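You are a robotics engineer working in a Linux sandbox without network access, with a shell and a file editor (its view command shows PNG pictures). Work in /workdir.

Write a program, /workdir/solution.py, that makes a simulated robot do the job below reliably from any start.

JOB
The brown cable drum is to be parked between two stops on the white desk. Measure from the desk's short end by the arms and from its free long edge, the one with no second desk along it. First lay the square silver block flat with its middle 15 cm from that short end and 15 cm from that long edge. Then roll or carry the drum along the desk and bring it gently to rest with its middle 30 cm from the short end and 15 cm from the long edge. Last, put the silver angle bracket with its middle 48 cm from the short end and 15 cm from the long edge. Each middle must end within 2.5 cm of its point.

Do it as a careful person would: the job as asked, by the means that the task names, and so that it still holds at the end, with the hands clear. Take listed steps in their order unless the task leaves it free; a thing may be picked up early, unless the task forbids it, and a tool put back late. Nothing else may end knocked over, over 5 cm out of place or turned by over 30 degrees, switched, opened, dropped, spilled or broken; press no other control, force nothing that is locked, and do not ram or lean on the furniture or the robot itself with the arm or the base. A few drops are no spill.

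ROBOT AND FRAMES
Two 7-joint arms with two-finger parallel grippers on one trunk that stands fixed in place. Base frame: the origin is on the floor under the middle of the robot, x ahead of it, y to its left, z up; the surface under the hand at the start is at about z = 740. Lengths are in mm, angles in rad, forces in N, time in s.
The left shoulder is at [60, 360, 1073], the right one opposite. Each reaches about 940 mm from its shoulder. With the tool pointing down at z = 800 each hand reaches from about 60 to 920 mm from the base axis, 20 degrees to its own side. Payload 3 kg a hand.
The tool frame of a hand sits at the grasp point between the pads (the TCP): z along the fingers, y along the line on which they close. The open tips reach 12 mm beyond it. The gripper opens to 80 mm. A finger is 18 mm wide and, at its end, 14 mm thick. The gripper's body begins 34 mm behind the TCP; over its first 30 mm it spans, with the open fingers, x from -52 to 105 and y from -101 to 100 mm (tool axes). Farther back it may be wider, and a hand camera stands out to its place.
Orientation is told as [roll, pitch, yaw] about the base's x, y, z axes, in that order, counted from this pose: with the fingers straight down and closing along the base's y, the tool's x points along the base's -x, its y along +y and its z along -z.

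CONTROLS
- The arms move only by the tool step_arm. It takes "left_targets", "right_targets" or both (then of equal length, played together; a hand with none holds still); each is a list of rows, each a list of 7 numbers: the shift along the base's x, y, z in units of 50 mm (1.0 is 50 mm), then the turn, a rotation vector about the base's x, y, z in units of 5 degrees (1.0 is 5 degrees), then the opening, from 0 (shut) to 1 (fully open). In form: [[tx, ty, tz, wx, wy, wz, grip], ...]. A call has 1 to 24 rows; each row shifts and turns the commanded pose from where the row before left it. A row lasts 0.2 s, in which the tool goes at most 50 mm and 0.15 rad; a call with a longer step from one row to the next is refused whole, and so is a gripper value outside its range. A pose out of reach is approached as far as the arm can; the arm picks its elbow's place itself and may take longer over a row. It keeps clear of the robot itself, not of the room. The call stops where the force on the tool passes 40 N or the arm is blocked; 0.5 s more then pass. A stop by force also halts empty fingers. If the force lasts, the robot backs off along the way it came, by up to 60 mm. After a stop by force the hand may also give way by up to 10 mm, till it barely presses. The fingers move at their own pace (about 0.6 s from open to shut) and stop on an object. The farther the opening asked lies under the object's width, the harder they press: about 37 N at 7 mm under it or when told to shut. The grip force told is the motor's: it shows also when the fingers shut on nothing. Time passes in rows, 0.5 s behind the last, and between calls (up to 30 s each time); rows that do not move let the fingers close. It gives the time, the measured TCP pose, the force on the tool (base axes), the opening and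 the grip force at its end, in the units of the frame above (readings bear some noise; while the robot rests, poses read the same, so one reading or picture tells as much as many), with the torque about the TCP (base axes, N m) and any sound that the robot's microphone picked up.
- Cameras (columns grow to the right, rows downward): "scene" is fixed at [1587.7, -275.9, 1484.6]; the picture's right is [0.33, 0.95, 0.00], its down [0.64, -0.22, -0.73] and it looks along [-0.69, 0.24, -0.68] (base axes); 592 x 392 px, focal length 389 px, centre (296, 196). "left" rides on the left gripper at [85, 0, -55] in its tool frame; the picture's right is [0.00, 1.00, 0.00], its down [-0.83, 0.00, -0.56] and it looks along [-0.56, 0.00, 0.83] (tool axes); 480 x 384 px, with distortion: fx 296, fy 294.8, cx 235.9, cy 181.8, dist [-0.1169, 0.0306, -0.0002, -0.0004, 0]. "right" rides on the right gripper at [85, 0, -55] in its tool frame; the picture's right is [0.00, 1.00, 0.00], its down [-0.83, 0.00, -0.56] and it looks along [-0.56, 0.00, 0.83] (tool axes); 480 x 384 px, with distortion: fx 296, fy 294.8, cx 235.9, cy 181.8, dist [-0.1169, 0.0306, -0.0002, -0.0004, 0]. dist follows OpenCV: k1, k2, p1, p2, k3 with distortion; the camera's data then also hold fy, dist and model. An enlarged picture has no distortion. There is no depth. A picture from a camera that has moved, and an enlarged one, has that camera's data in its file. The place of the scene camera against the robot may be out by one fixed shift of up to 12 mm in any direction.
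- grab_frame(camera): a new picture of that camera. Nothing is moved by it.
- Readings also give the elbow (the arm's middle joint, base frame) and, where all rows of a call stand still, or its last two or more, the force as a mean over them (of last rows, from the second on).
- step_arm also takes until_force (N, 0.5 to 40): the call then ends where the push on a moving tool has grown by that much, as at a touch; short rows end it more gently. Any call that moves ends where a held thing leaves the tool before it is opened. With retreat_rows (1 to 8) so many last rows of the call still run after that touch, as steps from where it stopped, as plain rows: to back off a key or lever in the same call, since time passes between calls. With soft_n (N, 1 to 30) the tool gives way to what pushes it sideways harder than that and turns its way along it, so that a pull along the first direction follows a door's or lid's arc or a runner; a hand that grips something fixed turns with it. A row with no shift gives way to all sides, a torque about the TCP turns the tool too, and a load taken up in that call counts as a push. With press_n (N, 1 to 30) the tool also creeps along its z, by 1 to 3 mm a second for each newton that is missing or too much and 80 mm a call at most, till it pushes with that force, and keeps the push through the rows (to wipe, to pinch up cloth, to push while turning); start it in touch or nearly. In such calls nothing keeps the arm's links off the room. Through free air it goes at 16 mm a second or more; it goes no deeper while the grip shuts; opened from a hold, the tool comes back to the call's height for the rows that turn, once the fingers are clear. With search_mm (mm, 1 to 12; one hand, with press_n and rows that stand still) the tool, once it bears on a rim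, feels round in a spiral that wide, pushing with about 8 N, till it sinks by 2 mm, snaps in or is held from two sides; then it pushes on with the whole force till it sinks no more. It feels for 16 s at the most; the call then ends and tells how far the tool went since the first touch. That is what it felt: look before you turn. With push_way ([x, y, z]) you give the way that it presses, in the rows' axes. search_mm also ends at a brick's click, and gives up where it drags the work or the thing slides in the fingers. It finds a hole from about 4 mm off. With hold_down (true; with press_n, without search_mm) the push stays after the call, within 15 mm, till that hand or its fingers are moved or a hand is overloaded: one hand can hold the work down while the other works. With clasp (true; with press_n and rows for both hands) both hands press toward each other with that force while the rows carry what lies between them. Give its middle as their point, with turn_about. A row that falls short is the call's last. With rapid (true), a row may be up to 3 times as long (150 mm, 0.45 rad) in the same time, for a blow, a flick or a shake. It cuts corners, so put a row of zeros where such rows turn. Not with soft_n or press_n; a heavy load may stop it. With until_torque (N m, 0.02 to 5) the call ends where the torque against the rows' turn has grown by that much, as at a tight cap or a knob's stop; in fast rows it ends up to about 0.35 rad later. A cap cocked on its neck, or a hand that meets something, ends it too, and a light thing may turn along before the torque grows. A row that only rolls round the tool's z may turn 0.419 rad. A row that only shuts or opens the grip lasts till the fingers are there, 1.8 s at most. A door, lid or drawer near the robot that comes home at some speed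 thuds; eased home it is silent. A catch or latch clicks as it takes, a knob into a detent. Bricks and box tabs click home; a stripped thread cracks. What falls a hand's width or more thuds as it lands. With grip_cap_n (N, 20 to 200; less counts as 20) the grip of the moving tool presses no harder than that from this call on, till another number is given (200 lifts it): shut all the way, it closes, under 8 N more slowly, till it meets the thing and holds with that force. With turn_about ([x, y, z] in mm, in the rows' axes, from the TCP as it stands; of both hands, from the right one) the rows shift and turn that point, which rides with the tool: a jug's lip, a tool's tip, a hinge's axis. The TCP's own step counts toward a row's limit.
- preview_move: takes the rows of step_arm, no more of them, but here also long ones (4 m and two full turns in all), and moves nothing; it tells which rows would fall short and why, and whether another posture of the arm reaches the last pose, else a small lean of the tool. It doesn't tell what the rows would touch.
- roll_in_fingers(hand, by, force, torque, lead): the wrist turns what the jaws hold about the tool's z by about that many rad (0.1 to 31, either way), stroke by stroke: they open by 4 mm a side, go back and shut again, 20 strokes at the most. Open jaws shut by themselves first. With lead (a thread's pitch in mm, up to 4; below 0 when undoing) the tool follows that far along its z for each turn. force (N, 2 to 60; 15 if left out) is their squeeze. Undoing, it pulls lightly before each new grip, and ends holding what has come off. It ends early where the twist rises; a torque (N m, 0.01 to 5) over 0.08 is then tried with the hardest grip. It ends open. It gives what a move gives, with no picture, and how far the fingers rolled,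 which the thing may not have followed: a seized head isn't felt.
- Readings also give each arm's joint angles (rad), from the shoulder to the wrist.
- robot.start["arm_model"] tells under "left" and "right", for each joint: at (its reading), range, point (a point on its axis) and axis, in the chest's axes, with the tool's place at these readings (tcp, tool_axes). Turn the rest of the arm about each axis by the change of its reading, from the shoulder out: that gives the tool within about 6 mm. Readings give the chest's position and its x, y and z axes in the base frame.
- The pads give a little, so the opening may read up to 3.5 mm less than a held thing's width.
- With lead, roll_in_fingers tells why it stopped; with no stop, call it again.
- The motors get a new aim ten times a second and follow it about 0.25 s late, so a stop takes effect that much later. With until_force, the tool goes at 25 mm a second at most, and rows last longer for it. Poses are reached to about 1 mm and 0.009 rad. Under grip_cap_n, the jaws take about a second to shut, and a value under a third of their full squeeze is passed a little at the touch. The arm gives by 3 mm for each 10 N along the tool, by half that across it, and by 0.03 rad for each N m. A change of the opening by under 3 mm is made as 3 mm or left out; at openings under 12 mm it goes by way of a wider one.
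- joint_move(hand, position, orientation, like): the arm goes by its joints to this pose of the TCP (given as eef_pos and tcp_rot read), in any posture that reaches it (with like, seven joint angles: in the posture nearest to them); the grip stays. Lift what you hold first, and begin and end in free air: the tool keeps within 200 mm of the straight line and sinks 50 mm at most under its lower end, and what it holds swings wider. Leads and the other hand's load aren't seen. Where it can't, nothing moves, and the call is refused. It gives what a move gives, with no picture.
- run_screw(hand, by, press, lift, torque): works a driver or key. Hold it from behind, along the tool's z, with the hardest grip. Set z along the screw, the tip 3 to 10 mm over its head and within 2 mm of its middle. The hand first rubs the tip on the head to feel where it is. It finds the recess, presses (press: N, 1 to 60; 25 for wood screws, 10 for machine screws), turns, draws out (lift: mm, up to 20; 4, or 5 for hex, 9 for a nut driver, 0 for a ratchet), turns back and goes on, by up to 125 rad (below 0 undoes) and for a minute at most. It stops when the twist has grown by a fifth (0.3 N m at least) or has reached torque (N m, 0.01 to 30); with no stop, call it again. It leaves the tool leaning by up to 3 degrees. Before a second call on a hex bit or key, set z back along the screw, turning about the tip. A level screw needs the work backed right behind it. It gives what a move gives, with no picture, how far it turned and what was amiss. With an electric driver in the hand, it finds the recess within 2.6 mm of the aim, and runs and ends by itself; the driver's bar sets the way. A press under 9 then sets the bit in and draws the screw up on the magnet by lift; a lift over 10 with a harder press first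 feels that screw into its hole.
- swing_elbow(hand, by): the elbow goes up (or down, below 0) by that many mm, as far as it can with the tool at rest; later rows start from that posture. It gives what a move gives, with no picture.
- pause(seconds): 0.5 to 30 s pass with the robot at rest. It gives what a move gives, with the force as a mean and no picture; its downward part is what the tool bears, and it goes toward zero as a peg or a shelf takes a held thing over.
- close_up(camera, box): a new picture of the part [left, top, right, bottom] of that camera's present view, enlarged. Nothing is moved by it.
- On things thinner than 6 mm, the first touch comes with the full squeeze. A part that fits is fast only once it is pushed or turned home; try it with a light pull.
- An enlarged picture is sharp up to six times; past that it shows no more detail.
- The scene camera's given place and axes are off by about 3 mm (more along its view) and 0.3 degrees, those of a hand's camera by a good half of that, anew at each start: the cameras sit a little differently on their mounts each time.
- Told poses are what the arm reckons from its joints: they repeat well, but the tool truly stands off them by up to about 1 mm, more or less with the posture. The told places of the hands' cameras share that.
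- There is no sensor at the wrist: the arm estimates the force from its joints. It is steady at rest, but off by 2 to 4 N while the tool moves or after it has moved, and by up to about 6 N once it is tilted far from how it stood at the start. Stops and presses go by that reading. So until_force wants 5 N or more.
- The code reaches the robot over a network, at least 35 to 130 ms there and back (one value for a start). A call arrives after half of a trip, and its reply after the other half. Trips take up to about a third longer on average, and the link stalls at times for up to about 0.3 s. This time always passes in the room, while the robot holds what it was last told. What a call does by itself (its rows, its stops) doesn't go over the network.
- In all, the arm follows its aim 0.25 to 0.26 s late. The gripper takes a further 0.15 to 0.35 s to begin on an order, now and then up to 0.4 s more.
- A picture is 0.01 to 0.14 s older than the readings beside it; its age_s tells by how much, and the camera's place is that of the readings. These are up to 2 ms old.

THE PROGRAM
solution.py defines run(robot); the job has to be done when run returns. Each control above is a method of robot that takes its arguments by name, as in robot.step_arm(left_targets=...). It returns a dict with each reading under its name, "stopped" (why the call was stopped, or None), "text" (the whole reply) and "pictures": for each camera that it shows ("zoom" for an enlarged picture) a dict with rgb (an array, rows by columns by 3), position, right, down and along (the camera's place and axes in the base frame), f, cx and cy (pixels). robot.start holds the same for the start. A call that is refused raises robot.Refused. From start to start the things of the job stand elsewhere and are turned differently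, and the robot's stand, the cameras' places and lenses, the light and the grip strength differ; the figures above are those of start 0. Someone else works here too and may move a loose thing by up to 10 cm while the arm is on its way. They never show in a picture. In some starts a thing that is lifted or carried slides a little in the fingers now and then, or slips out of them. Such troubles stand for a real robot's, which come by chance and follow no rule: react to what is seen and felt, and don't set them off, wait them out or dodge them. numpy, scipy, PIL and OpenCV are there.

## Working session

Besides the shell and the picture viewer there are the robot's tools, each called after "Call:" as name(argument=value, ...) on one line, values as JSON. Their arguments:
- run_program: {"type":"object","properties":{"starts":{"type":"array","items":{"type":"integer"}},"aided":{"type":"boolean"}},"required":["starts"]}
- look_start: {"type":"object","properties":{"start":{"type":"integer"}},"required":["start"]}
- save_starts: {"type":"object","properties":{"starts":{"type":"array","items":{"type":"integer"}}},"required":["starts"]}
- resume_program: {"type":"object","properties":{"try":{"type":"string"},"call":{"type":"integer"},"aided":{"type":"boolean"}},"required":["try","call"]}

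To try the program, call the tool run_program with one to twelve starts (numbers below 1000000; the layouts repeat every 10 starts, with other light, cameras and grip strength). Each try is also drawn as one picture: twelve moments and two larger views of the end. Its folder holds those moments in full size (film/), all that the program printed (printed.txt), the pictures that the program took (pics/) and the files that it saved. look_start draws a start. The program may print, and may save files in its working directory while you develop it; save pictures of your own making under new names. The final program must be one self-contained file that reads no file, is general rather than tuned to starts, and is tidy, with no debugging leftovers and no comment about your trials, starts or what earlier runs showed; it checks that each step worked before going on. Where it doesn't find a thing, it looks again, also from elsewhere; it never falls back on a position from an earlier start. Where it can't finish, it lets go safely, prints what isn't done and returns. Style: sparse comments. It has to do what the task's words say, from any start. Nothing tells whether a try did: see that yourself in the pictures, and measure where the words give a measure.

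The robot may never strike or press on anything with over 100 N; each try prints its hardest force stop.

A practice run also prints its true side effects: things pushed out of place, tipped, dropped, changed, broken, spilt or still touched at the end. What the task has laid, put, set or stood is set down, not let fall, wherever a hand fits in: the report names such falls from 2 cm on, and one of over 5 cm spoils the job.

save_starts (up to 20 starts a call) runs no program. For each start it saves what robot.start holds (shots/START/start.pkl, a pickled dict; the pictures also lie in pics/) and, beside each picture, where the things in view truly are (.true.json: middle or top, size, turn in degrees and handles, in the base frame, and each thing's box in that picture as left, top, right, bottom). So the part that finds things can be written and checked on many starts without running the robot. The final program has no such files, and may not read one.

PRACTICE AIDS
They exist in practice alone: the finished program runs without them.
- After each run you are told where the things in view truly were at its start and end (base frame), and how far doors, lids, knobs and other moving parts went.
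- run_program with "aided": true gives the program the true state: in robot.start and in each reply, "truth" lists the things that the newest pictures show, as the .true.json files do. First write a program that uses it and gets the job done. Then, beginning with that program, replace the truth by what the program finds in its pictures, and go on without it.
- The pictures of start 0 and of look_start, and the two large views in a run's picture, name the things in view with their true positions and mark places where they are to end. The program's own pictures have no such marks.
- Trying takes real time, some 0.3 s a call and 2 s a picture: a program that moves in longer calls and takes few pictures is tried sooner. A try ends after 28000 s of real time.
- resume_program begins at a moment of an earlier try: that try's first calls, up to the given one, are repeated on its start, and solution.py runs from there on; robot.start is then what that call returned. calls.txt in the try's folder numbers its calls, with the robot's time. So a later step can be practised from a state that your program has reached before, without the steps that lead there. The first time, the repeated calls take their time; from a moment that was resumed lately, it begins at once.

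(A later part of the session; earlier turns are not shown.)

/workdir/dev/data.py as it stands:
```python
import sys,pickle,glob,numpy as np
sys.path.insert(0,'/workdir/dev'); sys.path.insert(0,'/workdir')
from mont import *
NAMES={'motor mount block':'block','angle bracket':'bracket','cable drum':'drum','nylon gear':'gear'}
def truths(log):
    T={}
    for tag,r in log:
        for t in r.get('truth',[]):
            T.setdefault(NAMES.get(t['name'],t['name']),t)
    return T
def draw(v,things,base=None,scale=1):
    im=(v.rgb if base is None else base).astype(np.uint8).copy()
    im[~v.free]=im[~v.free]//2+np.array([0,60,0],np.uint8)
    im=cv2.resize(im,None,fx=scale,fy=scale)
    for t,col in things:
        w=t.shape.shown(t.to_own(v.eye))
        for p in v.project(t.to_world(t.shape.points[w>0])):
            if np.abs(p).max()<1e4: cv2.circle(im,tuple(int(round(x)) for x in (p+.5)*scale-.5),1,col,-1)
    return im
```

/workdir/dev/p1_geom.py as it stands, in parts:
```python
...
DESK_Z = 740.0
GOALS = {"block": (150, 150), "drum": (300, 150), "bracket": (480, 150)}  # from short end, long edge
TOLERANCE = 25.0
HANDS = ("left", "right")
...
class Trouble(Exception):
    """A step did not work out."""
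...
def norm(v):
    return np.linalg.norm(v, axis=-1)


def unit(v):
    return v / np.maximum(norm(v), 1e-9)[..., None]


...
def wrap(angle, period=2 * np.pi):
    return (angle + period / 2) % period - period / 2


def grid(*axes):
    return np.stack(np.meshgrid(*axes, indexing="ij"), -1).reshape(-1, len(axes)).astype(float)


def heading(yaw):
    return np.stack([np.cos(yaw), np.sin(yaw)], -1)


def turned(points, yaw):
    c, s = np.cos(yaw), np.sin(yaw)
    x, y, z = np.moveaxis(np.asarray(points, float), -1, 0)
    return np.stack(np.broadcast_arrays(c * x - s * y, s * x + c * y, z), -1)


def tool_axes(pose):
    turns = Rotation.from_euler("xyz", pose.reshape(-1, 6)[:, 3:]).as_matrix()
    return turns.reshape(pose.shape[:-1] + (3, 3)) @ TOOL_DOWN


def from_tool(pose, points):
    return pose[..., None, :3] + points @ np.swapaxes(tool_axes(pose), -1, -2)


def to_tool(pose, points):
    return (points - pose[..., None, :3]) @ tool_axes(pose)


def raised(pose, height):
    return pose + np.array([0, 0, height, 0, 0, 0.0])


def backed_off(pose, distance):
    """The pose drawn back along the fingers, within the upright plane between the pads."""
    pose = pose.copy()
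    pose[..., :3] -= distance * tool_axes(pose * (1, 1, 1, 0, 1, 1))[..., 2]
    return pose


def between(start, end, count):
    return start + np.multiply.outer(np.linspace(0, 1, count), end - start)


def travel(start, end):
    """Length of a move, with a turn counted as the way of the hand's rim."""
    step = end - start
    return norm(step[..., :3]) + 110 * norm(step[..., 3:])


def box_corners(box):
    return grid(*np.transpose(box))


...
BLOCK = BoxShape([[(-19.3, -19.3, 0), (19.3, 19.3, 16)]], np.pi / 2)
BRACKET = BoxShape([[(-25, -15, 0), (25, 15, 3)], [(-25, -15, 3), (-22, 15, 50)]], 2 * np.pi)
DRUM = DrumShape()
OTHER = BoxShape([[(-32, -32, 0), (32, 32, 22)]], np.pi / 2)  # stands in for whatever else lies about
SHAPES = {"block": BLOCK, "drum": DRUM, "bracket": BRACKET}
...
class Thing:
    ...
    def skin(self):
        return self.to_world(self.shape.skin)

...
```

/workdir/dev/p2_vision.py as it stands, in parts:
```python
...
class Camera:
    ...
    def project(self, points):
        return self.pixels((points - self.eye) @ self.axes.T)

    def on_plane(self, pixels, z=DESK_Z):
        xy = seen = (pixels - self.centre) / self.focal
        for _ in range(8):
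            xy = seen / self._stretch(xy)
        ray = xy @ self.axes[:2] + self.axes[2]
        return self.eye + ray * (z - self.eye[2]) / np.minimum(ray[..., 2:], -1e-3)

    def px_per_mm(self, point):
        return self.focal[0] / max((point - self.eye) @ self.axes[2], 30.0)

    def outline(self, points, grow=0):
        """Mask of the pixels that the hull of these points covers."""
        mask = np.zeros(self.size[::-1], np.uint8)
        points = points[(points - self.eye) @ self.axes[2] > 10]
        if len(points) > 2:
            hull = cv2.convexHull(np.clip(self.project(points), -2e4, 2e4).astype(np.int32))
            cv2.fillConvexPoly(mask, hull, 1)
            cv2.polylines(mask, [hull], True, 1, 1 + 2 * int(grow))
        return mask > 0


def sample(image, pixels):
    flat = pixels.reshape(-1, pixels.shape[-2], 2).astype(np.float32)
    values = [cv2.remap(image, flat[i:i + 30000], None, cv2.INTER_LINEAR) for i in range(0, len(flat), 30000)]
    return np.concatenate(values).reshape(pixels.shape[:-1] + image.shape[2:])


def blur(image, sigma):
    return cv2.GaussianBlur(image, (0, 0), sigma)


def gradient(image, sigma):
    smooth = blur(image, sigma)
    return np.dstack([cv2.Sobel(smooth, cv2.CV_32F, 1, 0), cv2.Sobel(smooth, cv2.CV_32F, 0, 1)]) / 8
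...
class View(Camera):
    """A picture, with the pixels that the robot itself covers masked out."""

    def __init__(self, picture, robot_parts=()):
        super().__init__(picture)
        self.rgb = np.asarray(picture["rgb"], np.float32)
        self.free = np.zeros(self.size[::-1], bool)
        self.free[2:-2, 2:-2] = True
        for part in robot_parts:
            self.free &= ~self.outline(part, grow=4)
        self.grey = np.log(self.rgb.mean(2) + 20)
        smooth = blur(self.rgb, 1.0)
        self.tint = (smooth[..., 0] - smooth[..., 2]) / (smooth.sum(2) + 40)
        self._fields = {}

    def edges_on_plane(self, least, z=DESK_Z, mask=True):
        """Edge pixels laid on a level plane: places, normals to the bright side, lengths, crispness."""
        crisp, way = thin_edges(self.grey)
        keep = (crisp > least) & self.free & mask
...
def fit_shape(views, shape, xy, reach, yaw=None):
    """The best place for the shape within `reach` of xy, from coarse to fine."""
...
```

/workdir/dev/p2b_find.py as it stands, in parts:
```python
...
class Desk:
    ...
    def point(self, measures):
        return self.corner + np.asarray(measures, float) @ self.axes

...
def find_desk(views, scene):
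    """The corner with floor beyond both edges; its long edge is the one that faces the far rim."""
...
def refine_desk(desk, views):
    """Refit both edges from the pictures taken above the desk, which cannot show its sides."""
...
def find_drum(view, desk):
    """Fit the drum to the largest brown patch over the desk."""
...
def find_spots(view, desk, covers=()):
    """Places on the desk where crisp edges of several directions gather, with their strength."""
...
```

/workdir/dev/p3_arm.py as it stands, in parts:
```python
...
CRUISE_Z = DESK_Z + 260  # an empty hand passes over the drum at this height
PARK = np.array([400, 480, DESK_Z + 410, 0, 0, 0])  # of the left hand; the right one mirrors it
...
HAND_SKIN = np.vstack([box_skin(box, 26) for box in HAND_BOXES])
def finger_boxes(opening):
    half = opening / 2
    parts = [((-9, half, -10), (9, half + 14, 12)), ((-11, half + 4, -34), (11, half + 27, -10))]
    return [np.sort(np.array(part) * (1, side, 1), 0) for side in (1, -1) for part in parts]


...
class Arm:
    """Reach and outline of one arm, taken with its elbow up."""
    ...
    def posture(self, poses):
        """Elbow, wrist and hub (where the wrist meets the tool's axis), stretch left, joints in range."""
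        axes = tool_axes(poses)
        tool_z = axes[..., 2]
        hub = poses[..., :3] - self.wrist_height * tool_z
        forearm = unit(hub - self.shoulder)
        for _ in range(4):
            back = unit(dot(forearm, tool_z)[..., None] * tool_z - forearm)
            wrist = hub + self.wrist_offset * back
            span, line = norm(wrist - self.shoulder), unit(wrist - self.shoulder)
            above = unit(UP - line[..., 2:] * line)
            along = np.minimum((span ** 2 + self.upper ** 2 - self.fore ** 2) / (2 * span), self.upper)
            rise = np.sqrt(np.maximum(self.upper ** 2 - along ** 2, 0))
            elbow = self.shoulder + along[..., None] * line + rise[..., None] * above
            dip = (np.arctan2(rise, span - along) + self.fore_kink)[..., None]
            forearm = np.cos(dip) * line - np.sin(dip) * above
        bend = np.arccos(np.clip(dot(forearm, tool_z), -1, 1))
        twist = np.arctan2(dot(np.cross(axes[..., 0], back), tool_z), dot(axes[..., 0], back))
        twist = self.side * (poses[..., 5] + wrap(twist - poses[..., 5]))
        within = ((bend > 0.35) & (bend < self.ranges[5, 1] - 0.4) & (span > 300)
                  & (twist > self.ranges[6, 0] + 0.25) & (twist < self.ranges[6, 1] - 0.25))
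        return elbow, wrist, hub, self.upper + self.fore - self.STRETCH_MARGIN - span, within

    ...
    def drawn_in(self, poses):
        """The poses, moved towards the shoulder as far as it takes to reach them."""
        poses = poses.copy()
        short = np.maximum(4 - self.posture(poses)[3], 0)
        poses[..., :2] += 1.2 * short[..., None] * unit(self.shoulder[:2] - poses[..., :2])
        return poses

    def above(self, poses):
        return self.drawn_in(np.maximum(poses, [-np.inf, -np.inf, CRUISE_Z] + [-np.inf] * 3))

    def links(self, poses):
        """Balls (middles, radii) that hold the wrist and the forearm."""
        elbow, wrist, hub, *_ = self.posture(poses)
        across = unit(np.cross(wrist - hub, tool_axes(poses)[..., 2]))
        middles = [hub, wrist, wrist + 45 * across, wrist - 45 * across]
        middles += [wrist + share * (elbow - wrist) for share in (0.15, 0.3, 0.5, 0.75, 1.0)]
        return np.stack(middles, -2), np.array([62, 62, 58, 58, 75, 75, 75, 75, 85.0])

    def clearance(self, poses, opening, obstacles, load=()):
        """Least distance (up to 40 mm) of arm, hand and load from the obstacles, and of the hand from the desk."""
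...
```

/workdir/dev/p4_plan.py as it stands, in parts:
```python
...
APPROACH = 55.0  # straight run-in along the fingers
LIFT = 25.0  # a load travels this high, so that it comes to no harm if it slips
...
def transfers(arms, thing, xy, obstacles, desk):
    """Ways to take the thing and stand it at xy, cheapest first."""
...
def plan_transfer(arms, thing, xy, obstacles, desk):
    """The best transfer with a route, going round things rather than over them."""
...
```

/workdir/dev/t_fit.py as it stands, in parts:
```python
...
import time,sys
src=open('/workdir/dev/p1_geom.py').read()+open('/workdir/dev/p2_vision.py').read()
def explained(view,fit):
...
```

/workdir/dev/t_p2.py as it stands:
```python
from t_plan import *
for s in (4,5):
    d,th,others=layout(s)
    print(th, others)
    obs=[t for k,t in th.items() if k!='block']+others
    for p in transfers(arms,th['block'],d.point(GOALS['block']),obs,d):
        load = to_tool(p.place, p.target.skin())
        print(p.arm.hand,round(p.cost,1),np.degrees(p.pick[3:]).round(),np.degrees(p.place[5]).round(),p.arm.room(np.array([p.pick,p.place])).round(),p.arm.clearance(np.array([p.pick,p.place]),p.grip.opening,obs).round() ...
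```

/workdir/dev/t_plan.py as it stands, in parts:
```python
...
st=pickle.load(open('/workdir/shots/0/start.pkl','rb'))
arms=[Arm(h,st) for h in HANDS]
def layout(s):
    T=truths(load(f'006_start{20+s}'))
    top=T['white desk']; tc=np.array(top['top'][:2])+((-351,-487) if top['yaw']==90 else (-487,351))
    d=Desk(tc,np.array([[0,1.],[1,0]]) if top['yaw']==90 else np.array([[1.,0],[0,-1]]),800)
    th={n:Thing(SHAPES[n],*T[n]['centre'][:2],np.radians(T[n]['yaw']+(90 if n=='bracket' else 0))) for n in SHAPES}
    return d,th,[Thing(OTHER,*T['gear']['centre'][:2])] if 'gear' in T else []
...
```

View /workdir/runs/006_start25/film.png

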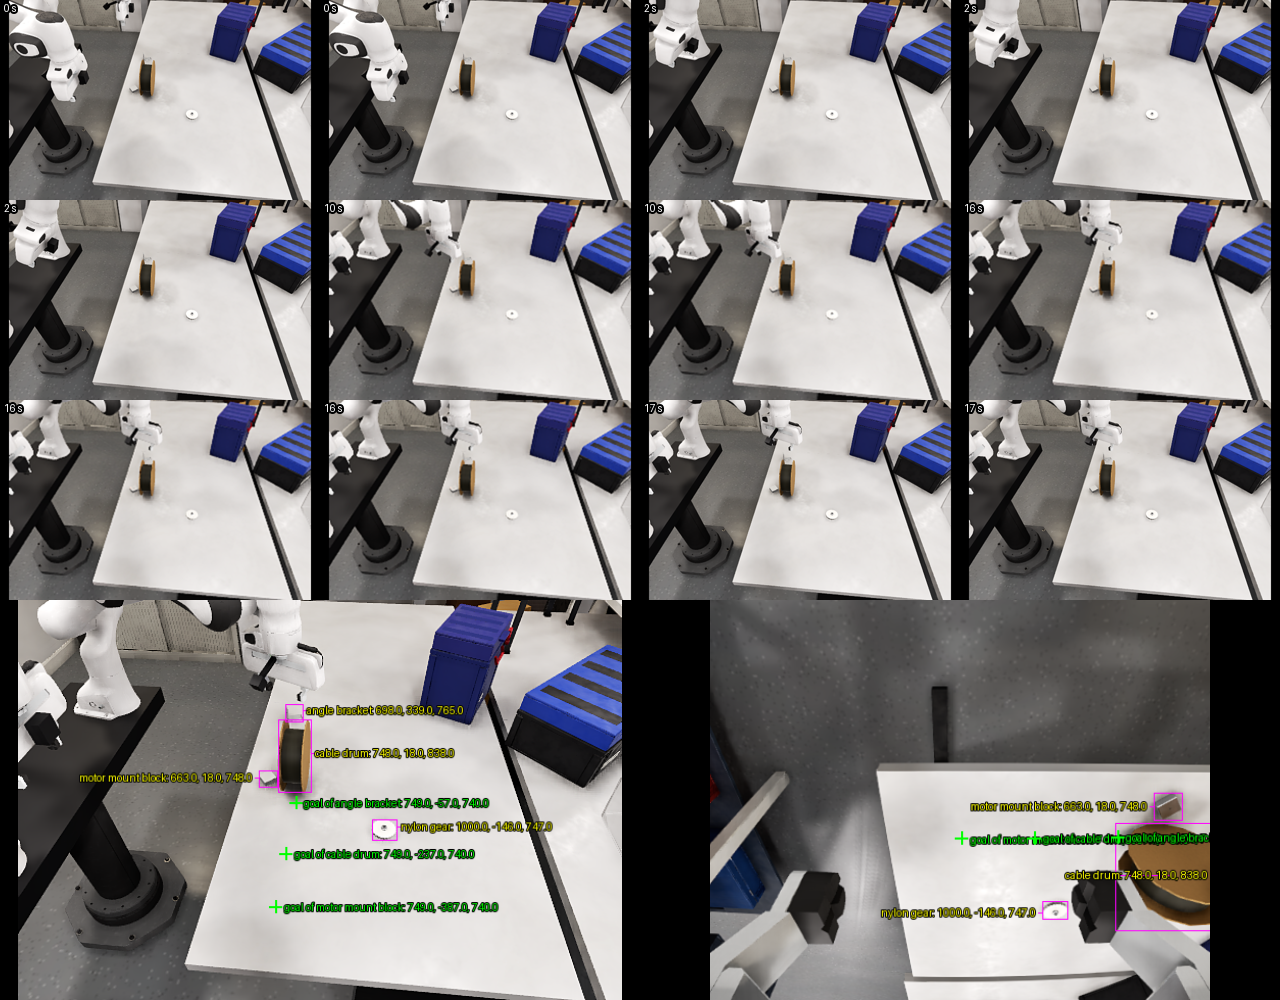

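```bash
cd /workdir/dev && cat > t_p4.py <<'EOF'
from t_plan import *
a=arms[0]
print(np.round(a.ranges,2), a.upper,a.fore,a.fore_kink,a.wrist_offset,a.wrist_height)
print(st['arm_model']['left'])
def bend(a,p):
    e,w,h,room,within=a.posture(p)
    z=tool_axes(p)[...,2]
    return np.degrees(np.arccos(dot(unit(w-e),z))).round(), room.round(), within, e.round()
for x,y in ((363,1),(456,-18),(363,51),(363,-49)):
  for pitch in (0,10,20):
    for ai in (0,1):
      p=np.array([[x,y,754.5,0,np.radians(pitch),0]])
      print(x,y,pitch,ai,bend(arms[ai],p))
d,th,others=layout(5)
obs=[t for k,t in th.items() if k!='block']+others
p=transfers(arms,th['block'],d.point(GOALS['block']),obs,d)[0]
load = to_tool(p.place, p.target.skin())
s=raised(p.pick,25)
for dy in range(0,-300,-30):
    q=np.array([s+[0,dy,0,0,0,0]]); print(dy,p.arm.room(q).round(),p.arm.clearance(q,59,obs,load).round(1), p.arm.clearance(q,59,obs).round(1))
EOF
python t_p4.py
```

```text
[[-2.86  2.86]
 [-1.73  1.73]
 [-2.86  2.86]
 [ 0.1   3.04]
 [-2.86  2.86]
 [-0.58  3.12]
 [-3.65  2.08]] 326.5743406944275 392.7883654081419 0.21148485510879914 88.02186323969399 206.92754
{'at': [0.07871, 0.1103, 0.08587, 2.10173, -0.01169, 0.92956, 0.17122], 'range': [[-2.86234, 2.86234], [-1.72788, 1.72788], [-2.86234, 2.86234], [0.10472, 3.03687], [-2.86234, 2.86234], [-0.57596, 3.12414], [-3.64774, 2.07694]], 'point': [[60.0, 360.0, 0.0], [60.0, 360.0, 0.0], [94.7, 357.3, 314.1], [175.6, 343.8, 305.0], [527.7, 284.0, 141.5], [527.7, 284.0, 141.5], [614.4, 269.0, 34.6]], 'axis': [[0.0, 0.0, -1.0], [0.0786, 0.9969, 0.0], [-0.1098, 0.0087, -0.9939], [0.1632, 0.9865, -0.0094], [-0.7899, 0.1364, 0.5979], [0.1701, 0.9854, -0.0001], [-0.0003, 0.0001, 1.0]], 'slides': [False, False, False, False, False, False, False], 'tcp': [614.5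, 269.0, -65.4], 'tool_axes': [[-1.0, -0.0003, -0.0003], [-0.0003, 1.0, -0.0001], [0.0003, -0.0001, -1.0]]}
363 1 0 0 (array([25.]), array([312.]), array([False]), array([[ 199.,  195., 1318.]]))
363 1 0 1 (array([25.]), array([311.]), array([False]), array([[ 199., -194., 1317.]]))
363 1 10 0 (array([36.]), array([288.]), array([ True]), array([[ 202.,  193., 1315.]]))
363 1 10 1 (array([36.]), array([287.]), array([ True]), array([[ 202., -192., 1314.]]))
363 1 20 0 (array([48.]), array([261.]), array([ True]), array([[ 215.,  193., 1307.]]))
363 1 20 1 (array([48.]), array([259.]), array([ True]), array([[ 215., -192., 1307.]]))
456 -18 0 0 (array([33.]), array([237.]), array([ True]), array([[ 236.,  192., 1290.]]))
456 -18 0 1 (array([31.]), array([261.]), array([False]), array([[ 238., -206., 1299.]]))
456 -18 10 0 (array([45.]), array([212.]), array([ True]), array([[ 243.,  190., 1283.]]))
456 -18 10 1 (array([43.]), array([234.]), array([ True]), array([[ 244., -205., 1294.]]))
456 -18 20 0 (array([58.]), array([182.]), array([ True]), array([[ 256.,  190., 1271.]]))
456 -18 20 1 (array([56.]), array([204.]), array([ True]), array([[ 257., -205., 1282.]]))
363 51 0 0 (array([21.]), array([348.]), array([False]), array([[ 203.,  215., 1328.]]))
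363 51 0 1 (array([29.]), array([273.]), array([False]), array([[ 197., -174., 1304.]]))
363 51 10 0 (array([33.]), array([321.]), array([ True]), array([[ 203.,  212., 1326.]]))
363 51 10 1 (array([40.]), array([251.]), array([ True]), array([[ 201., -173., 1300.]]))
363 51 20 0 (array([46.]), array([293.]), array([ True]), array([[ 216.,  214., 1320.]]))
363 51 20 1 (array([51.]), array([225.]), array([ True]), array([[ 214., -172., 1291.]]))
363 -49 0 0 (array([29.]), array([275.]), array([False]), array([[ 197.,  175., 1305.]]))
363 -49 0 1 (array([21.]), array([347.]), array([False]), array([[ 203., -214., 1328.]]))
363 -49 10 0 (array([40.]), array([252.]), array([ True]), array([[ 201.,  174., 1301.]]))
363 -49 10 1 (array([33.]), array([320.]), array([ True]), array([[ 204., -211., 1326.]]))
363 -49 20 0 (array([51.]), array([226.]), array([ True]), array([[ 214.,  173., 1292.]]))
363 -49 20 1 (array([46.]), array([292.]), array([ True]), array([[ 216., -213., 1319.]]))
0 [121.] [14.4] [14.4]
-30 [136.] [14.4] [14.4]
-60 [-1.] [14.4] [14.4]
-90 [-1.] [14.4] [14.4]
-120 [-1.] [14.4] [14.4]
-150 [-1.] [25.5] [25.5]
-180 [-1.] [26.] [26.]
-210 [-1.] [29.1] [29.1]
-240 [-1.] [40.] [40.]
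-270 [-1.] [40.] [40.]
```

```bash
cd /workdir/dev && sed -i 's/(bend > 0.35)/(bend > 0.15)/' p3_arm.py && python t_plan.py && python t_p2.py | tail -8
```

```text
0 block right cost 0.1 open 66 rpy [  0.   0. -13.] -> -0.0 rel 0.0 room [185. 137.] gap [40. 40.] [] 0.2s
0 drum left cost 0.7 open 80 rpy [  0. -10. -90.] -> -90.0 rel 180.0 room [111.  37.] gap [40. 40.] [] 0.1s
0 bracket left cost 0.5 open 36 rpy [  0.   0. -45.] -> -90.0 rel 90.0 room [180.  76.] gap [40. 30.] [] 0.2s
1 block right cost 0.5 open 66 rpy [ 0.  0. 43.] -> -0.0 rel 90.0 room [116. 148.] gap [29. 40.] [] 0.2s
1 drum right cost 0.8 open 80 rpy [  0. -10.  90.] -> 90.0 rel 0.0 room [ 26. 142.] gap [40. 40.] [] 0.1s
1 bracket left cost 0.5 open 36 rpy [  0.   0. -46.] -> -90.0 rel 270.0 room [194.  74.] gap [40. 30.] [] 0.2s
2 block left cost 0.2 open 66 rpy [  0.   0. -44.] -> -0.0 rel 270.0 room [170. 275.] gap [40. 40.] [] 0.2s
2 drum right cost 0.0 open 80 rpy [0. 0. 0.] -> 0.0 rel 0.0 room [239. 247.] gap [40. 40.] [] 0.1s
2 bracket right cost 2.0 open 56 rpy [  0. -10.  28.] -> 165.0 rel 0.0 room [24. 40.] gap [40. 35.] [] 0.2s
3 block right cost 0.2 open 66 rpy [  0.   0. -30.] -> -0.0 rel 270.0 room [ 90. 148.] gap [40. 40.] [] 0.2s
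3 drum left cost 2.5 open 80 rpy [  0. -30. -90.] -> -90.0 rel 180.0 room [ 5. 22.] gap [40. 40.] [] 0.2s
3 bracket left cost 0.5 open 36 rpy [  0.   0. -21.] -> -90.0 rel 90.0 room [144.  34.] gap [40. 30.] [] 0.2s
4 block left cost 0.7 open 66 rpy [ 0.  0. 21.] -> -0.0 rel 180.0 room [237. 312.] gap [24. 40.] [] 0.3s
4 drum left cost 0.0 open 80 rpy [0. 0. 0.] -> 0.0 rel 0.0 room [ 97. 218.] gap [40. 40.] [] 0.1s
4 bracket left cost 2.0 open 36 rpy [  0. -10.  62.] -> -180.0 rel 270.0 room [12. 43.] gap [40. 35.] [[763, 103, 792]] 0.3s
5 block right cost 7.1 open 78 rpy [  0. -20.   9.] -> -30.0 rel 240.0 room [123. 139.] gap [13. 18.] [[660, -245, 781]] 0.9s
5 drum right cost 0.8 open 80 rpy [  0. -10.  90.] -> 90.0 rel 0.0 room [ 29. 102.] gap [40. 40.] [] 0.1s
5 bracket left cost 0.8 open 36 rpy [  0. -10. -71.] -> -90.0 rel 270.0 room [180.  22.] gap [40. 40.] [] 0.1s
6 block right cost 1.0 open 66 rpy [  0. -10.  34.] -> -0.0 rel 90.0 room [ 27. 179.] gap [31. 36.] [] 0.3s
6 drum left cost 3.5 open 80 rpy [  4. -30. -90.] -> -90.0 rel 180.0 room [ 4. 22.] gap [40. 40.] [] 0.2s
6 bracket left cost 0.5 open 36 rpy [  0.   0. -35.] -> -90.0 rel 270.0 room [114.  74.] gap [40. 30.] [] 0.2s
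7 block right cost 0.3 open 66 rpy [ 0.  0. 67.] -> 90.0 rel 0.0 room [149. 148.] gap [36. 40.] [] 0.2s
7 drum right cost 0.6 open 80 rpy [ 0.  0. 90.] -> 90.0 rel 0.0 room [ 25. 135.] gap [40. 40.] [] 0.1s
7 bracket left cost 0.5 open 36 rpy [  0.   0. -51.] -> -90.0 rel 270.0 room [125.  74.] gap [40. 30.] [] 0.2s
8 block left cost 0.1 open 66 rpy [  0.   0. -10.] -> -0.0 rel 90.0 room [153. 312.] gap [40. 40.] [] 0.2s
8 drum right cost 0.0 open 80 rpy [0. 0. 0.] -> 0.0 rel 0.0 room [ 46. 217.] gap [40. 40.] [] 0.1s
8 bracket left cost 2.4 open 36 rpy [  0. -10. -54.] -> -150.0 rel 90.0 room [32. 25.] gap [35. 22.] [[774, 33, 792]] 0.2s
9 block left cost 0.1 open 66 rpy [ 0.  0. 10.] -> -0.0 rel 180.0 room [ 34. 348.] gap [40. 40.] [] 0.2s
9 drum right cost 0.3 open 80 rpy [0. 0. 0.] -> 0.0 rel 0.0 room [ 29. 185.] gap [40. 40.] [[513, -159, 934]] 0.4s
9 bracket right cost 2.4 open 56 rpy [  0. -10. 154.] -> 150.0 rel 0.0 room [109.   8.] gap [40. 38.] [] 0.4s
left 3.0 [0. 0. 6.] -15.0 [237. 312.] [33. 40.] [33. 40.]
left 4.0 [   0.   30. -159.] -180.0 [228. 285.] [13. 26.] [16. 40.]
left 5.1 [  0.  40. 111.] 90.0 [232. 300.] [15. 15.] [16. 40.]
right 5.1 [  0.  40. 111.] 90.0 [182. 185.] [15. 15.] [16. 40.]
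left 5.2 [   0.   40. -159.] -180.0 [226. 297.] [15. 15.] [34. 40.]
{'block': Thing(shape=<t_plan.BoxShape object at 0x7f5a84328830>, x=663.0, y=18.0, yaw=np.float64(2.251474735072685), score=0.0), 'drum': Thing(shape=<t_plan.DrumShape object at 0x7f5a84328ad0>, x=748.0, y=18.0, yaw=np.float64(1.5707963267948966), score=0.0), 'bracket': Thing(shape=<t_plan.BoxShape object at 0x7f5a8433c410>, x=698.0, y=339.0, yaw=np.float64(0.33161255787892263), score=0.0)} [Thing(shape=<t_plan.BoxShape object at 0x7f5a8433c910>, x=1000.0, y=-146.0, yaw=0.0, score=0.0)]
right 7.1 [  0. -20.   9.] -30.0 [123. 139.] [13. 18.] [13. 40.]
right 7.2 [  0. -20.  -6.] -45.0 [115. 131.] [14. 18.] [14. 40.]
```

```bash
cd /workdir/dev && python - <<'EOF'
s=open('p2_vision.py').read()
s=s.replace('''        return mask > 0


def sample''','''        return mask > 0

    def uncovered(self, covers):
        free = np.zeros(self.size[::-1], bool)
        free[2:-2, 2:-2] = True
        for points in covers:
            free &= ~self.outline(points, grow=4)
        return free

    def share_shown(self, points, covers):
        free = sample(self.uncovered(covers).astype(np.float32), self.project(points))
        return np.mean(free * ((points - self.eye) @ self.axes[2] > 30))


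def sample''')
s=s.replace('''    """A picture, with the pixels that the robot itself covers masked out."""

    def __init__(self, picture, robot_parts=()):
        super().__init__(picture)
        self.rgb = np.asarray(picture["rgb"], np.float32)
        self.free = np.zeros(self.size[::-1], bool)
        self.free[2:-2, 2:-2] = True
        for part in robot_parts:
            self.free &= ~self.outline(part, grow=4)
''','''    """A picture, with what is in the way (`covers`, clouds of points) masked out."""

    def __init__(self, picture, covers):
        super().__init__(picture)
        self.rgb = np.asarray(picture["rgb"], np.float32)
        self.free = self.uncovered(covers)
''')
open('p2_vision.py','w').write(s)
EOF
cat > p5_rig.py <<'EOF'
# ---------------------------------------------------------------- the robot

BRISK, GENTLE, CREEP = 42.0, 16.0, 3.5  # top speeds, in mm a row
CUBE = box_corners([(-1, -1, -1), (1, 1, 1)])


def for_hand(pose, arm):
    """A pose given for the left hand, mirrored if the arm is the right one."""
    return np.asarray(pose, float) * (1, arm.side, 1, arm.side, 1, arm.side)


def rows_through(poses, opening):
    turns = Rotation.from_euler("xyz", poses[:, 3:])
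    spins = np.degrees((turns[1:] * turns[:-1].inv()).as_rotvec())
    return np.c_[np.diff(poses[:, :3], axis=0) / 50, spins / 5, np.full(len(spins), opening / 80)].tolist()


class Rig:
    """The controls, with the latest readings."""

    def __init__(self, robot):
        self.robot, self.reading = robot, robot.start
        self.arms = {hand: Arm(hand, robot.start) for hand in HANDS}
        self.first_poses = {hand: self.pose(hand) for hand in HANDS}
        self.openings = dict.fromkeys(HANDS, 80.0)

    def pose(self, hand):
        """The measured pose, its yaw counted on past a half turn as the joints stand."""
        pose = np.r_[self.reading[hand + "_eef_pos"], self.reading[hand + "_tcp_rot"]]
        joints = self.reading[hand + "_joint angles"]
        wound = self.arms[hand].side * (joints[6] - joints[0] - joints[2])
        pose[5] = wound + wrap(pose[5] - wound)
        return pose

    def width(self, hand):
        return self.reading[hand + "_gripper_width"]

    def follow(self, paths, speed, **stops):
        """Run each hand smoothly through its waypoints; returns why it was stopped, or None."""
        paths = {hand: np.vstack([self.pose(hand), path]) for hand, path in paths.items()}
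        marks = {}
        for hand, path in paths.items():
            steps = np.diff(path, axis=0)
            marks[hand] = np.r_[0, np.cumsum(np.maximum(norm(steps[:, :3]), 330 * norm(steps[:, 3:])) + 1e-6)]
        rows = 1.5 * max(mark[-1] for mark in marks.values()) / speed
        calls = int(np.ceil(rows / 24))
        time = np.linspace(0, 1, max(int(np.ceil(rows / calls)), 2) + 1)
        for call in range(calls):
            shares, targets = (call + 3 * time ** 2 - 2 * time ** 3) / calls, {}
            for hand, path in paths.items():
                poses = np.transpose([np.interp(shares * marks[hand][-1], marks[hand], part) for part in path.T])
                targets[hand + "_targets"] = rows_through(poses, self.openings[hand])
            self.reading = self.robot.step_arm(**targets, **stops)
            if self.reading["stopped"]:
                break
        return self.reading["stopped"]

    def move(self, paths, speed=BRISK):
        stopped = self.follow(paths, speed)
        if stopped:
            raise Trouble(f"a move was stopped ({stopped})")
        for hand, path in paths.items():
            if travel(self.pose(hand), path[-1]) > 15:
                raise Trouble(f"the {hand} hand fell short of its aim")

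    def grip(self, hand, opening):
        self.openings[hand] = opening
        self.reading = self.robot.step_arm(**{hand + "_targets": [[0, 0, 0, 0, 0, 0, opening / 80]] * 4})

    def cruise(self, goals):
        """Take empty hands up clear of the drum and across to these poses."""
        for hand in goals:
            if self.pose(hand)[2] < CRUISE_Z - 10:
                self.move({hand: between(self.pose(hand), self.arms[hand].above(self.pose(hand)), 2)})
        paths = {hand: self.arms[hand].drawn_in(between(self.pose(hand), goal, 12))[1:]
                 for hand, goal in goals.items() if travel(self.pose(hand), goal) > 5}
        if paths:
            self.move(paths)

    def spread(self, pose):
        self.cruise({hand: for_hand(pose, arm) for hand, arm in self.arms.items()})

    def send(self, arm, pose):
        """Bring one hand to a pose at cruising height, once the other is out of its way."""
        self.cruise({hand: for_hand(PARK, other) for hand, other in self.arms.items() if other is not arm})
        self.cruise({arm.hand: pose})

    def camera(self, name, pose=None):
        """The camera as it stands now, or as it would with its hand at a pose."""
        camera = Camera(self.robot.start["pictures"][name])
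        if name in HANDS:
            first, pose = self.first_poses[name], self.pose(name) if pose is None else pose
            camera.eye = from_tool(pose, to_tool(first, camera.eye[None]))[0]
            camera.axes = camera.axes @ tool_axes(first) @ tool_axes(pose).T
        return camera

    def fingers(self, hand, pose):
        return [from_tool(pose, box_corners(box)) for box in finger_boxes(self.width(hand))]

    def covers(self, camera):
        """The parts of the robot that may be in a camera's way."""
        covers = []
        for hand, arm in self.arms.items():
            pose = self.pose(hand)
            covers += self.fingers(hand, pose)
            if hand != camera:
                covers.append(from_tool(pose, 1.1 * HAND_SKIN))
                covers += [middle + radius * CUBE for middle, radius in zip(*arm.links(pose))]
        return covers

    def look(self, name, covers=(), around=None, radius=0):
        """A new view; enlarged, if a ball round a point fills only a part of the picture."""
        camera = self.camera(name)
        share = 1 if around is None else max(2 * radius * camera.px_per_mm(around) / camera.size[1], 1 / 6)
        if share > 0.8:
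            picture = self.robot.grab_frame(camera=name)["pictures"][name]
        else:
            half = share * camera.size / 2
            middle = np.clip(camera.project(around), half, camera.size - half)
            box = np.r_[middle - half, middle + half].round().astype(int).tolist()
            picture = self.robot.close_up(camera=name, box=box)["pictures"]["zoom"]
        return View(picture, self.covers(name) + list(covers))


EOF
cat > p6_job.py <<'EOF'
# ---------------------------------------------------------------- the job

OUTLOOKS = [  # of the left hand; the first two are always used, the rest while something is missing
    (430, 300, DESK_Z + 440, 0, 0.44, 0),
    (600, 250, DESK_Z + 410, 0, 0.1, 0),
    (720, 330, DESK_Z + 330, 0, 0.1, -0.9),
    (520, 300, DESK_Z + 440, 0, 0.2, 0.7),
    (420, 200, DESK_Z + 380, 0, 0.6, -0.3),
]
RIM = 4.0  # the measures count from the flat top, a little inside the desk's outline
RECOGNISED, STILL_THERE = 0.62, 0.42  # least fit scores for a new place and for the known one
WELL_LAID, LEFT_ALONE = 10.0, 19.0  # a thing is laid again if farther off at first, or later


class Job:
    def __init__(self, robot):
        self.rig = Rig(robot)
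        self.desk, self.desk_measured = None, False
        self.things, self.clutter = {}, []
        self.laid = dict.fromkeys(GOALS, 0)
        self.handling = None

    def goal(self, name):
        return self.desk.point(np.add(GOALS[name], RIM))

    def miss(self, name):
        return norm(self.things[name].xy - self.goal(name)) if name in self.things else np.inf

    def open_steps(self):
        order = list(GOALS)
        settled = [self.laid[name] > 1 or any(self.laid[later] for later in order[i + 1:])
                   for i, name in enumerate(order)]
        return [name for name, calm in zip(order, settled) if self.miss(name) > (LEFT_ALONE if calm else WELL_LAID)]

    # -- seeing

    def screens(self, camera, points):
        """The drum, if it stands between the camera and these points."""
        drum = self.things.get("drum")
        if drum and drum.distance(points.mean(0)) > 0 and drum.distance(between(points, camera.eye, 40)).min() < 4:
            return [drum.skin()]
        return []

    def sees(self, name, thing):
        camera, points = self.rig.camera(name), thing.skin()
        return (norm(camera.eye - thing.middle) < 750
                and camera.share_shown(points, self.rig.covers(name) + self.screens(camera, points)) > 0.85)

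    def view_of(self, name, thing):
        screens = self.screens(self.rig.camera(name), thing.skin())
        return self.rig.look(name, screens, thing.middle, thing.shape.radius + 45)

    def viewpoints(self, points):
        """Poses high over the desk that show the points from different sides, the nearest first."""
        options, target, taken = [], points.mean(0), []
        settings = grid((CRUISE_Z + 20, CRUISE_Z + 120), (-0.15, 0.2), np.radians(range(-135, 136, 45)))
        for arm, (z, pitch, yaw) in itertools.product(self.rig.arms.values(), settings):
            pose = np.array([0, 0, z, 0, pitch, yaw])
            camera = self.rig.camera(arm.hand, pose)
            pose[:2] = (target - camera.on_plane(camera.size * (0.5, 0.38), target[2]))[:2]
            if arm.room(pose) > 10:
                options.append((travel(self.rig.pose(arm.hand), pose), arm, pose))
        for _, arm, pose in sorted(options, key=lambda option: option[0]):
            camera = self.rig.camera(arm.hand, pose)
            covers = self.rig.fingers(arm.hand, pose) + self.screens(camera, points)
            if all(norm(camera.eye - eye) > 120 for eye in taken) and camera.share_shown(points, covers) > 0.95:
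                taken.append(camera.eye)
                yield arm, pose

    def close_views(self, thing, moves):
        """Views of a thing: first from where the hands are, then from up to `moves` other places."""
        views = [self.view_of(hand, thing) for hand in HANDS if self.sees(hand, thing)]
        if views:
            yield views
        for arm, pose in itertools.islice(self.viewpoints(thing.skin()), moves):
            self.rig.send(arm, pose)
            yield [self.view_of(arm.hand, thing)]

    def refit(self, name, views):
        known = self.things[name]
        fit = fit_shape(views, known.shape, known.xy, 30)
        unmoved = norm(fit.xy - known.xy) < 8 and abs(wrap(fit.yaw - known.yaw, known.shape.period)) < 0.2
        found = fit.score > (STILL_THERE if unmoved else RECOGNISED)
        if found:
            self.things[name] = fit
        return found

    def confirm(self, name):
        if not any(self.refit(name, views) for views in self.close_views(self.things[name], 2)):
            raise Trouble(f"the {name} is not where it was expected")

    def glance(self, hand, names):
        """Check on those of these things that the hand's camera has in view."""
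        for name in names:
            if self.sees(hand, self.things[name]) and not self.refit(name, [self.view_of(hand, self.things[name])]):
                raise Trouble(f"the {name} is no longer where it was")

    def identify(self, xy, moves):
        """Fit the small parts to a spot on the desk; keeps the best place seen for each."""
        for views in self.close_views(Thing(OTHER, *xy), moves):
            fits = {name: fit_shape(views, SHAPES[name], xy, 35) for name in ("block", "bracket")}
            name = max(fits, key=lambda key: fits[key].score)
            if fits[name].score > (self.things[name].score if name in self.things else RECOGNISED):
                self.things[name] = fits[name]
                return

    def take_stock(self, views, scene):
        drums = [drum for drum in (find_drum(view, self.desk) for view in views + [scene]) if drum]
        if "drum" not in self.things and drums:
            drum = max(drums, key=lambda fit: fit.score)
            for closer in self.close_views(drum, 2):
                fit = fit_shape(closer, DRUM, drum.xy, 105)
                if fit.score > RECOGNISED:
                    self.things["drum"] = fit
                    break
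        covers = [self.things["drum"]] if "drum" in self.things else []
        seen = [spot for view in views + [scene] for spot in find_spots(view, self.desk, covers)]
        spots = []
        for xy, strength in sorted(seen, key=lambda spot: -spot[1]):
            if strength > 30 and len(spots) < 8 and all(norm(xy - other) > 45 for other, _ in spots):
                spots.append((xy, strength))

        def unexplained(least):
            return [xy for xy, strength in spots if strength > least
                    and all(thing.distance(np.r_[xy, DESK_Z + 10]) > 30 for thing in self.things.values())]

        for xy in unexplained(45):
            self.identify(xy, 0)
        for xy in unexplained(0):
            if not {"block", "bracket"} <= set(self.things):
                self.identify(xy, 2)
        self.clutter = [Thing(OTHER, *xy) for xy in unexplained(62)]

    def measure_desk(self, views):
        """Take both edges anew from above the corner."""
        edges = self.desk.point([(0, 0), (120, 0), (240, 0), (0, 120), (0, 240), (240, 240)])
        for arm, pose in self.viewpoints(np.c_[edges, np.full(len(edges), DESK_Z)]):
            if self.desk.holds(self.rig.camera(arm.hand, pose).eye[:2], 20):
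                self.rig.send(arm, pose)
                desk = refine_desk(self.desk, views + [self.rig.look(arm.hand)])
                if desk:
                    self.desk, self.desk_measured = desk, True
                    return
        self.desk = None
        raise Trouble("the desk's corner could not be measured")

    def survey(self):
        """Look over the desk from more and more places until all three things are found."""
        self.things, views = {}, []
        for pose in OUTLOOKS:
            self.rig.spread(pose)
            views += [self.rig.look(hand) for hand in HANDS]
            if len(views) > 2:
                scene = self.rig.look("scene")
                self.desk = self.desk or find_desk(views, scene)
                if self.desk:
                    self.take_stock(views[-4:], scene)
            if len(self.things) == len(GOALS):
                break
        if not self.desk:
            raise Trouble("the white desk was not found")
        if not self.desk_measured:
            self.measure_desk(views)

    # -- deciding

    def plan(self, things, name, xy):
        obstacles = [thing for other, thing in things.items() if other != name] + self.clutter
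        return plan_transfer(list(self.rig.arms.values()), things[name], xy, obstacles, self.desk)

    def plan_steps(self, things, names):
        """Transfers for as many of the steps as can be done in order."""
        plans = []
        for name in names:
            plan = self.plan(things, name, self.goal(name))
            if not plan:
                break
            plans.append(plan)
            things = {**things, name: plan.target}
        return plans

    def next_move(self, names):
        """The next step's transfer or, if a step is blocked, one that makes way for it."""
        plans = self.plan_steps(self.things, names)
        if len(plans) < len(names):
            blocked = names[len(plans)]
            places = np.array([self.things[blocked].xy, self.goal(blocked)])
            movers = [name for name in self.things if norm(self.things[name].xy - places).min() < 260]
            movers.sort(key=lambda name: (name not in names, name == "drum"))
            for name, distance, way in itertools.product(movers, (90, 170, 260), np.arange(8) * np.pi / 4):
                xy = self.things[name].xy + distance * heading(self.desk.yaw + way)
                aside = self.desk.holds(xy, SHAPES[name].radius + 30) and self.plan(self.things, name, xy)
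                if aside and len(self.plan_steps({**self.things, name: aside.target}, names)) > len(plans):
                    return name, aside
        if not plans:
            raise Trouble(f"there is no safe way to bring the {names[0]} to its point")
        return names[0], plans[0]

    # -- acting

    def line_up(self, name, plan):
        """Bring the open hand just over the thing; returns the pose to grip it in, or None if things have moved."""
        rig, hand, before = self.rig, plan.arm.hand, dict(self.things)
        ready = backed_off(plan.pick, APPROACH)

        def undisturbed():
            return all(norm(thing.xy - before[key].xy) < 8
                       and abs(wrap(thing.yaw - before[key].yaw, thing.shape.period)) < 0.12
                       for key, thing in self.things.items())

        rig.openings[hand] = plan.grip.opening
        rig.send(plan.arm, plan.arm.above(ready))
        self.glance(hand, list(self.things))
        if not undisturbed():
            return None
        rig.move({hand: [ready]})
        self.glance(hand, [name])
        if not undisturbed():
            return None
        thing = self.things[name]
        turn = wrap(thing.yaw - plan.source.yaw, thing.shape.period)
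        pick = plan.pick + (0, 0, 0, 0, 0, turn)
        pick[:3] = thing.foot + turned(plan.pick[:3] - plan.source.foot, turn)
        rig.move({hand: [backed_off(pick, APPROACH)]}, GENTLE)
        return pick

    def holds(self, plan):
        low, high = plan.grip.widths
        return low < self.rig.width(plan.arm.hand) < high

    def lower(self, plan):
        """Lower the load till the desk bears it; an early touch is tried again more firmly."""
        rig, hand = self.rig, plan.arm.hand
        for force in (6, 10):
            below = raised(rig.pose(hand), plan.place[2] - 12 - rig.pose(hand)[2])
            rig.follow({hand: [below]}, CREEP, until_force=force)
            if rig.pose(hand)[2] < plan.place[2] + 3:
                break

    def let_go(self):
        """Set down what the hand may hold, open it and draw it back."""
        rig, plan, self.handling = self.rig, self.handling, None
        if plan:
            hand = plan.arm.hand
            if rig.openings[hand] == 0 and rig.width(hand) > plan.grip.widths[0]:
                self.lower(plan)
                rig.grip(hand, plan.grip.opening)
            rig.follow({hand: [backed_off(rig.pose(hand), APPROACH)]}, GENTLE)
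            if rig.openings[hand] == 0:
                rig.grip(hand, plan.grip.opening)

    def carry_out(self, name, plan):
        rig, hand = self.rig, plan.arm.hand
        pick = self.line_up(name, plan)
        if pick is None:
            return
        self.handling = plan
        rig.follow({hand: [pick]}, GENTLE, until_force=10)
        if travel(rig.pose(hand), pick) > 6:
            raise Trouble(f"the fingers did not get round the {name}")
        rig.grip(hand, 0)
        for path, speed in (([raised(pick, LIFT)], GENTLE / 2), (plan.route[1:], GENTLE)):
            if not self.holds(plan):
                raise Trouble(f"the {name} is not in the fingers")
            rig.move({hand: path}, speed)
        if not self.holds(plan):
            raise Trouble(f"the {name} has slipped")
        self.let_go()
        self.things[name] = replace(plan.target, score=0)
        self.confirm(name)
        if self.miss(name) < TOLERANCE:
            self.laid[name] += 1
        print(f"The {name} stands {self.miss(name):.0f} mm from its point.")

    def advance(self):
        """Do the next thing that is due; True once everything is seen to be in its place."""
        if not self.things or self.open_steps()[:1] == [name for name in GOALS if name not in self.things][:1] != []:
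            self.survey()
        if not self.open_steps():
            for name in reversed(GOALS):
                self.confirm(name)
        steps = self.open_steps()
        if steps and steps[0] not in self.things:
            raise Trouble(f"the {steps[0]} was not found")
        if steps:
            self.carry_out(*self.next_move(list(itertools.takewhile(self.things.__contains__, steps))))
        return not steps


def run(robot):
    job, troubles = Job(robot), 0
    for _ in range(30):
        try:
            if job.advance():
                break
        except (Trouble, robot.Refused) as trouble:
            print(f"Looking again: {trouble}.")
            job.let_go()
            job.things, troubles = {}, troubles + 1
            if troubles >= 10:
                break
    job.rig.spread(PARK)
    undone = [name for name in GOALS if job.miss(name) > TOLERANCE]
    print("Not done: " + ", ".join(undone) if undone else "Done.")
EOF
cat > dbg_tail.py <<'EOF'


_run = run


def run(robot):
    import pickle, time, traceback
    log, notes = [], []

    class Spy:
        Refused, start = robot.Refused, robot.start

        def __getattr__(self, name):
            def call(**kw):
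                res = getattr(robot, name)(**kw)
                log.append((name, kw, res))
                if name == 'step_arm':
                    hs = [h for h in HANDS if h + '_targets' in kw]
                    notes.append(f"[{len(log)}] t={res['clock']:.1f} " + ' | '.join(
                        f"{h} n={len(kw[h+'_targets'])} {np.round(res[h+'_eef_pos']).astype(int).tolist()} {np.degrees(res[h+'_tcp_rot']).round().astype(int).tolist()} F={np.round(res[h+'_wrist_force'],1).tolist()} w={res[h+'_gripper_width']} g={res[h+'_grasp_force']} q={np.round(res[h+'_joint angles'],1).tolist()}" for h in hs)
                        + f" {kw.get('until_force','')} stop={res['stopped']}")
                else:
                    notes.append(f"[{len(log)}] {name} {kw}")
                return res
            return call

    g = globals()
    _fit = fit_shape
    names = {BLOCK: 'motor mount block', DRUM: 'cable drum', BRACKET: 'angle bracket'}

    def fit(views, shape, xy, reach, yaw=None):
        r = _fit(views, shape, xy, reach, yaw)
        err = ''
        for _, _, res in log[::-1]:
            t = [t for t in res.get('truth') or [] if t['name'] == names.get(shape)]
            if t and res['pictures']:
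                err = f" err={np.round(r.xy - t[0]['centre'][:2], 1).tolist()} dyaw={np.degrees(wrap(r.yaw - np.radians(t[0]['yaw'] + 90 * (shape is BRACKET)), shape.period)):.1f}"
                break
        notes.append(f"    fit {names.get(shape)} n={len(views)} reach={reach} at {np.round(xy).tolist()} -> {r.xy.round(1).tolist()} yaw={np.degrees(r.yaw):.0f} score={r.score:.2f}{err}")
        return r
    g['fit_shape'] = fit
    _co = Job.carry_out

    def co(self, name, plan):
        notes.append(f"  PLAN {name} {plan.arm.hand} open={plan.grip.opening} pick={plan.pick[:3].round().tolist()} {np.degrees(plan.pick[3:]).round().tolist()} place={plan.place[:3].round().tolist()} {np.degrees(plan.place[3:]).round().tolist()} via={[r[:3].round().tolist() for r in plan.route[1:-1]]} cost={plan.cost:.1f} clutter={[c.xy.round().tolist() for c in self.clutter]} corner={self.desk.corner.round(1).tolist()} yaw={np.degrees(self.desk.yaw):.1f}")
        return _co(self, name, plan)
    Job.carry_out = co
    import builtins
    g['print'] = lambda *a: (notes.append('>>> ' + ' '.join(map(str, a))), builtins.print(*a))
    try:
        _run(Spy())
    except Exception:
        notes.append(traceback.format_exc())
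        raise
    finally:
        open('notes.txt', 'w').write('\n'.join(notes) + '\n')
        pickle.dump([('start', {}, robot.start)] + log, open('log.pkl', 'wb'))
EOF
cat > build.sh <<'EOF'
#!/bin/bash
cd /workdir/dev
cat p1_geom.py p2_vision.py p2b_find.py p3_arm.py p4_plan.py p5_rig.py p6_job.py > ../solution.py
[ "$1" = dbg ] && cat dbg_tail.py >> ../solution.py
python -c "import ast;ast.parse(open('/workdir/solution.py').read())" && wc -l ../solution.py
EOF
chmod +x build.sh && ./build.sh dbg
```

```text
1264 ../solution.py
```

Call:
run_program(starts=[30], aided=true)

```text
start 30: the program ran to its end; ended at 111 s after 65 calls; force stops 0; side effects: none; picture: runs/007_start30/film.png
truly, at the start (base frame, mm): motor mount block middle [622.0, -146.0, 748.0], turned -13.0 degrees; white desk top [900.0, 100.0, 740.0], turned 90.0 degrees; cable drum middle [707.0, 99.0, 838.0], turned 90.0 degrees; angle bracket middle [649.0, 286.0, 765.0], turned 135.0 degrees
truly, at the end (base frame, mm): motor mount block middle [694.0, -236.0, 748.0], turned 0.0 degrees; white desk top [900.0, 100.0, 740.0], turned 90.0 degrees; cable drum middle [693.0, -82.0, 838.0], turned 90.0 degrees; angle bracket middle [693.0, 93.0, 765.0], turned 90.0 degrees
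The block stands 2 mm from its point.
The drum stands 1 mm from its point.
The bracket stands 1 mm from its point.
Done.
```

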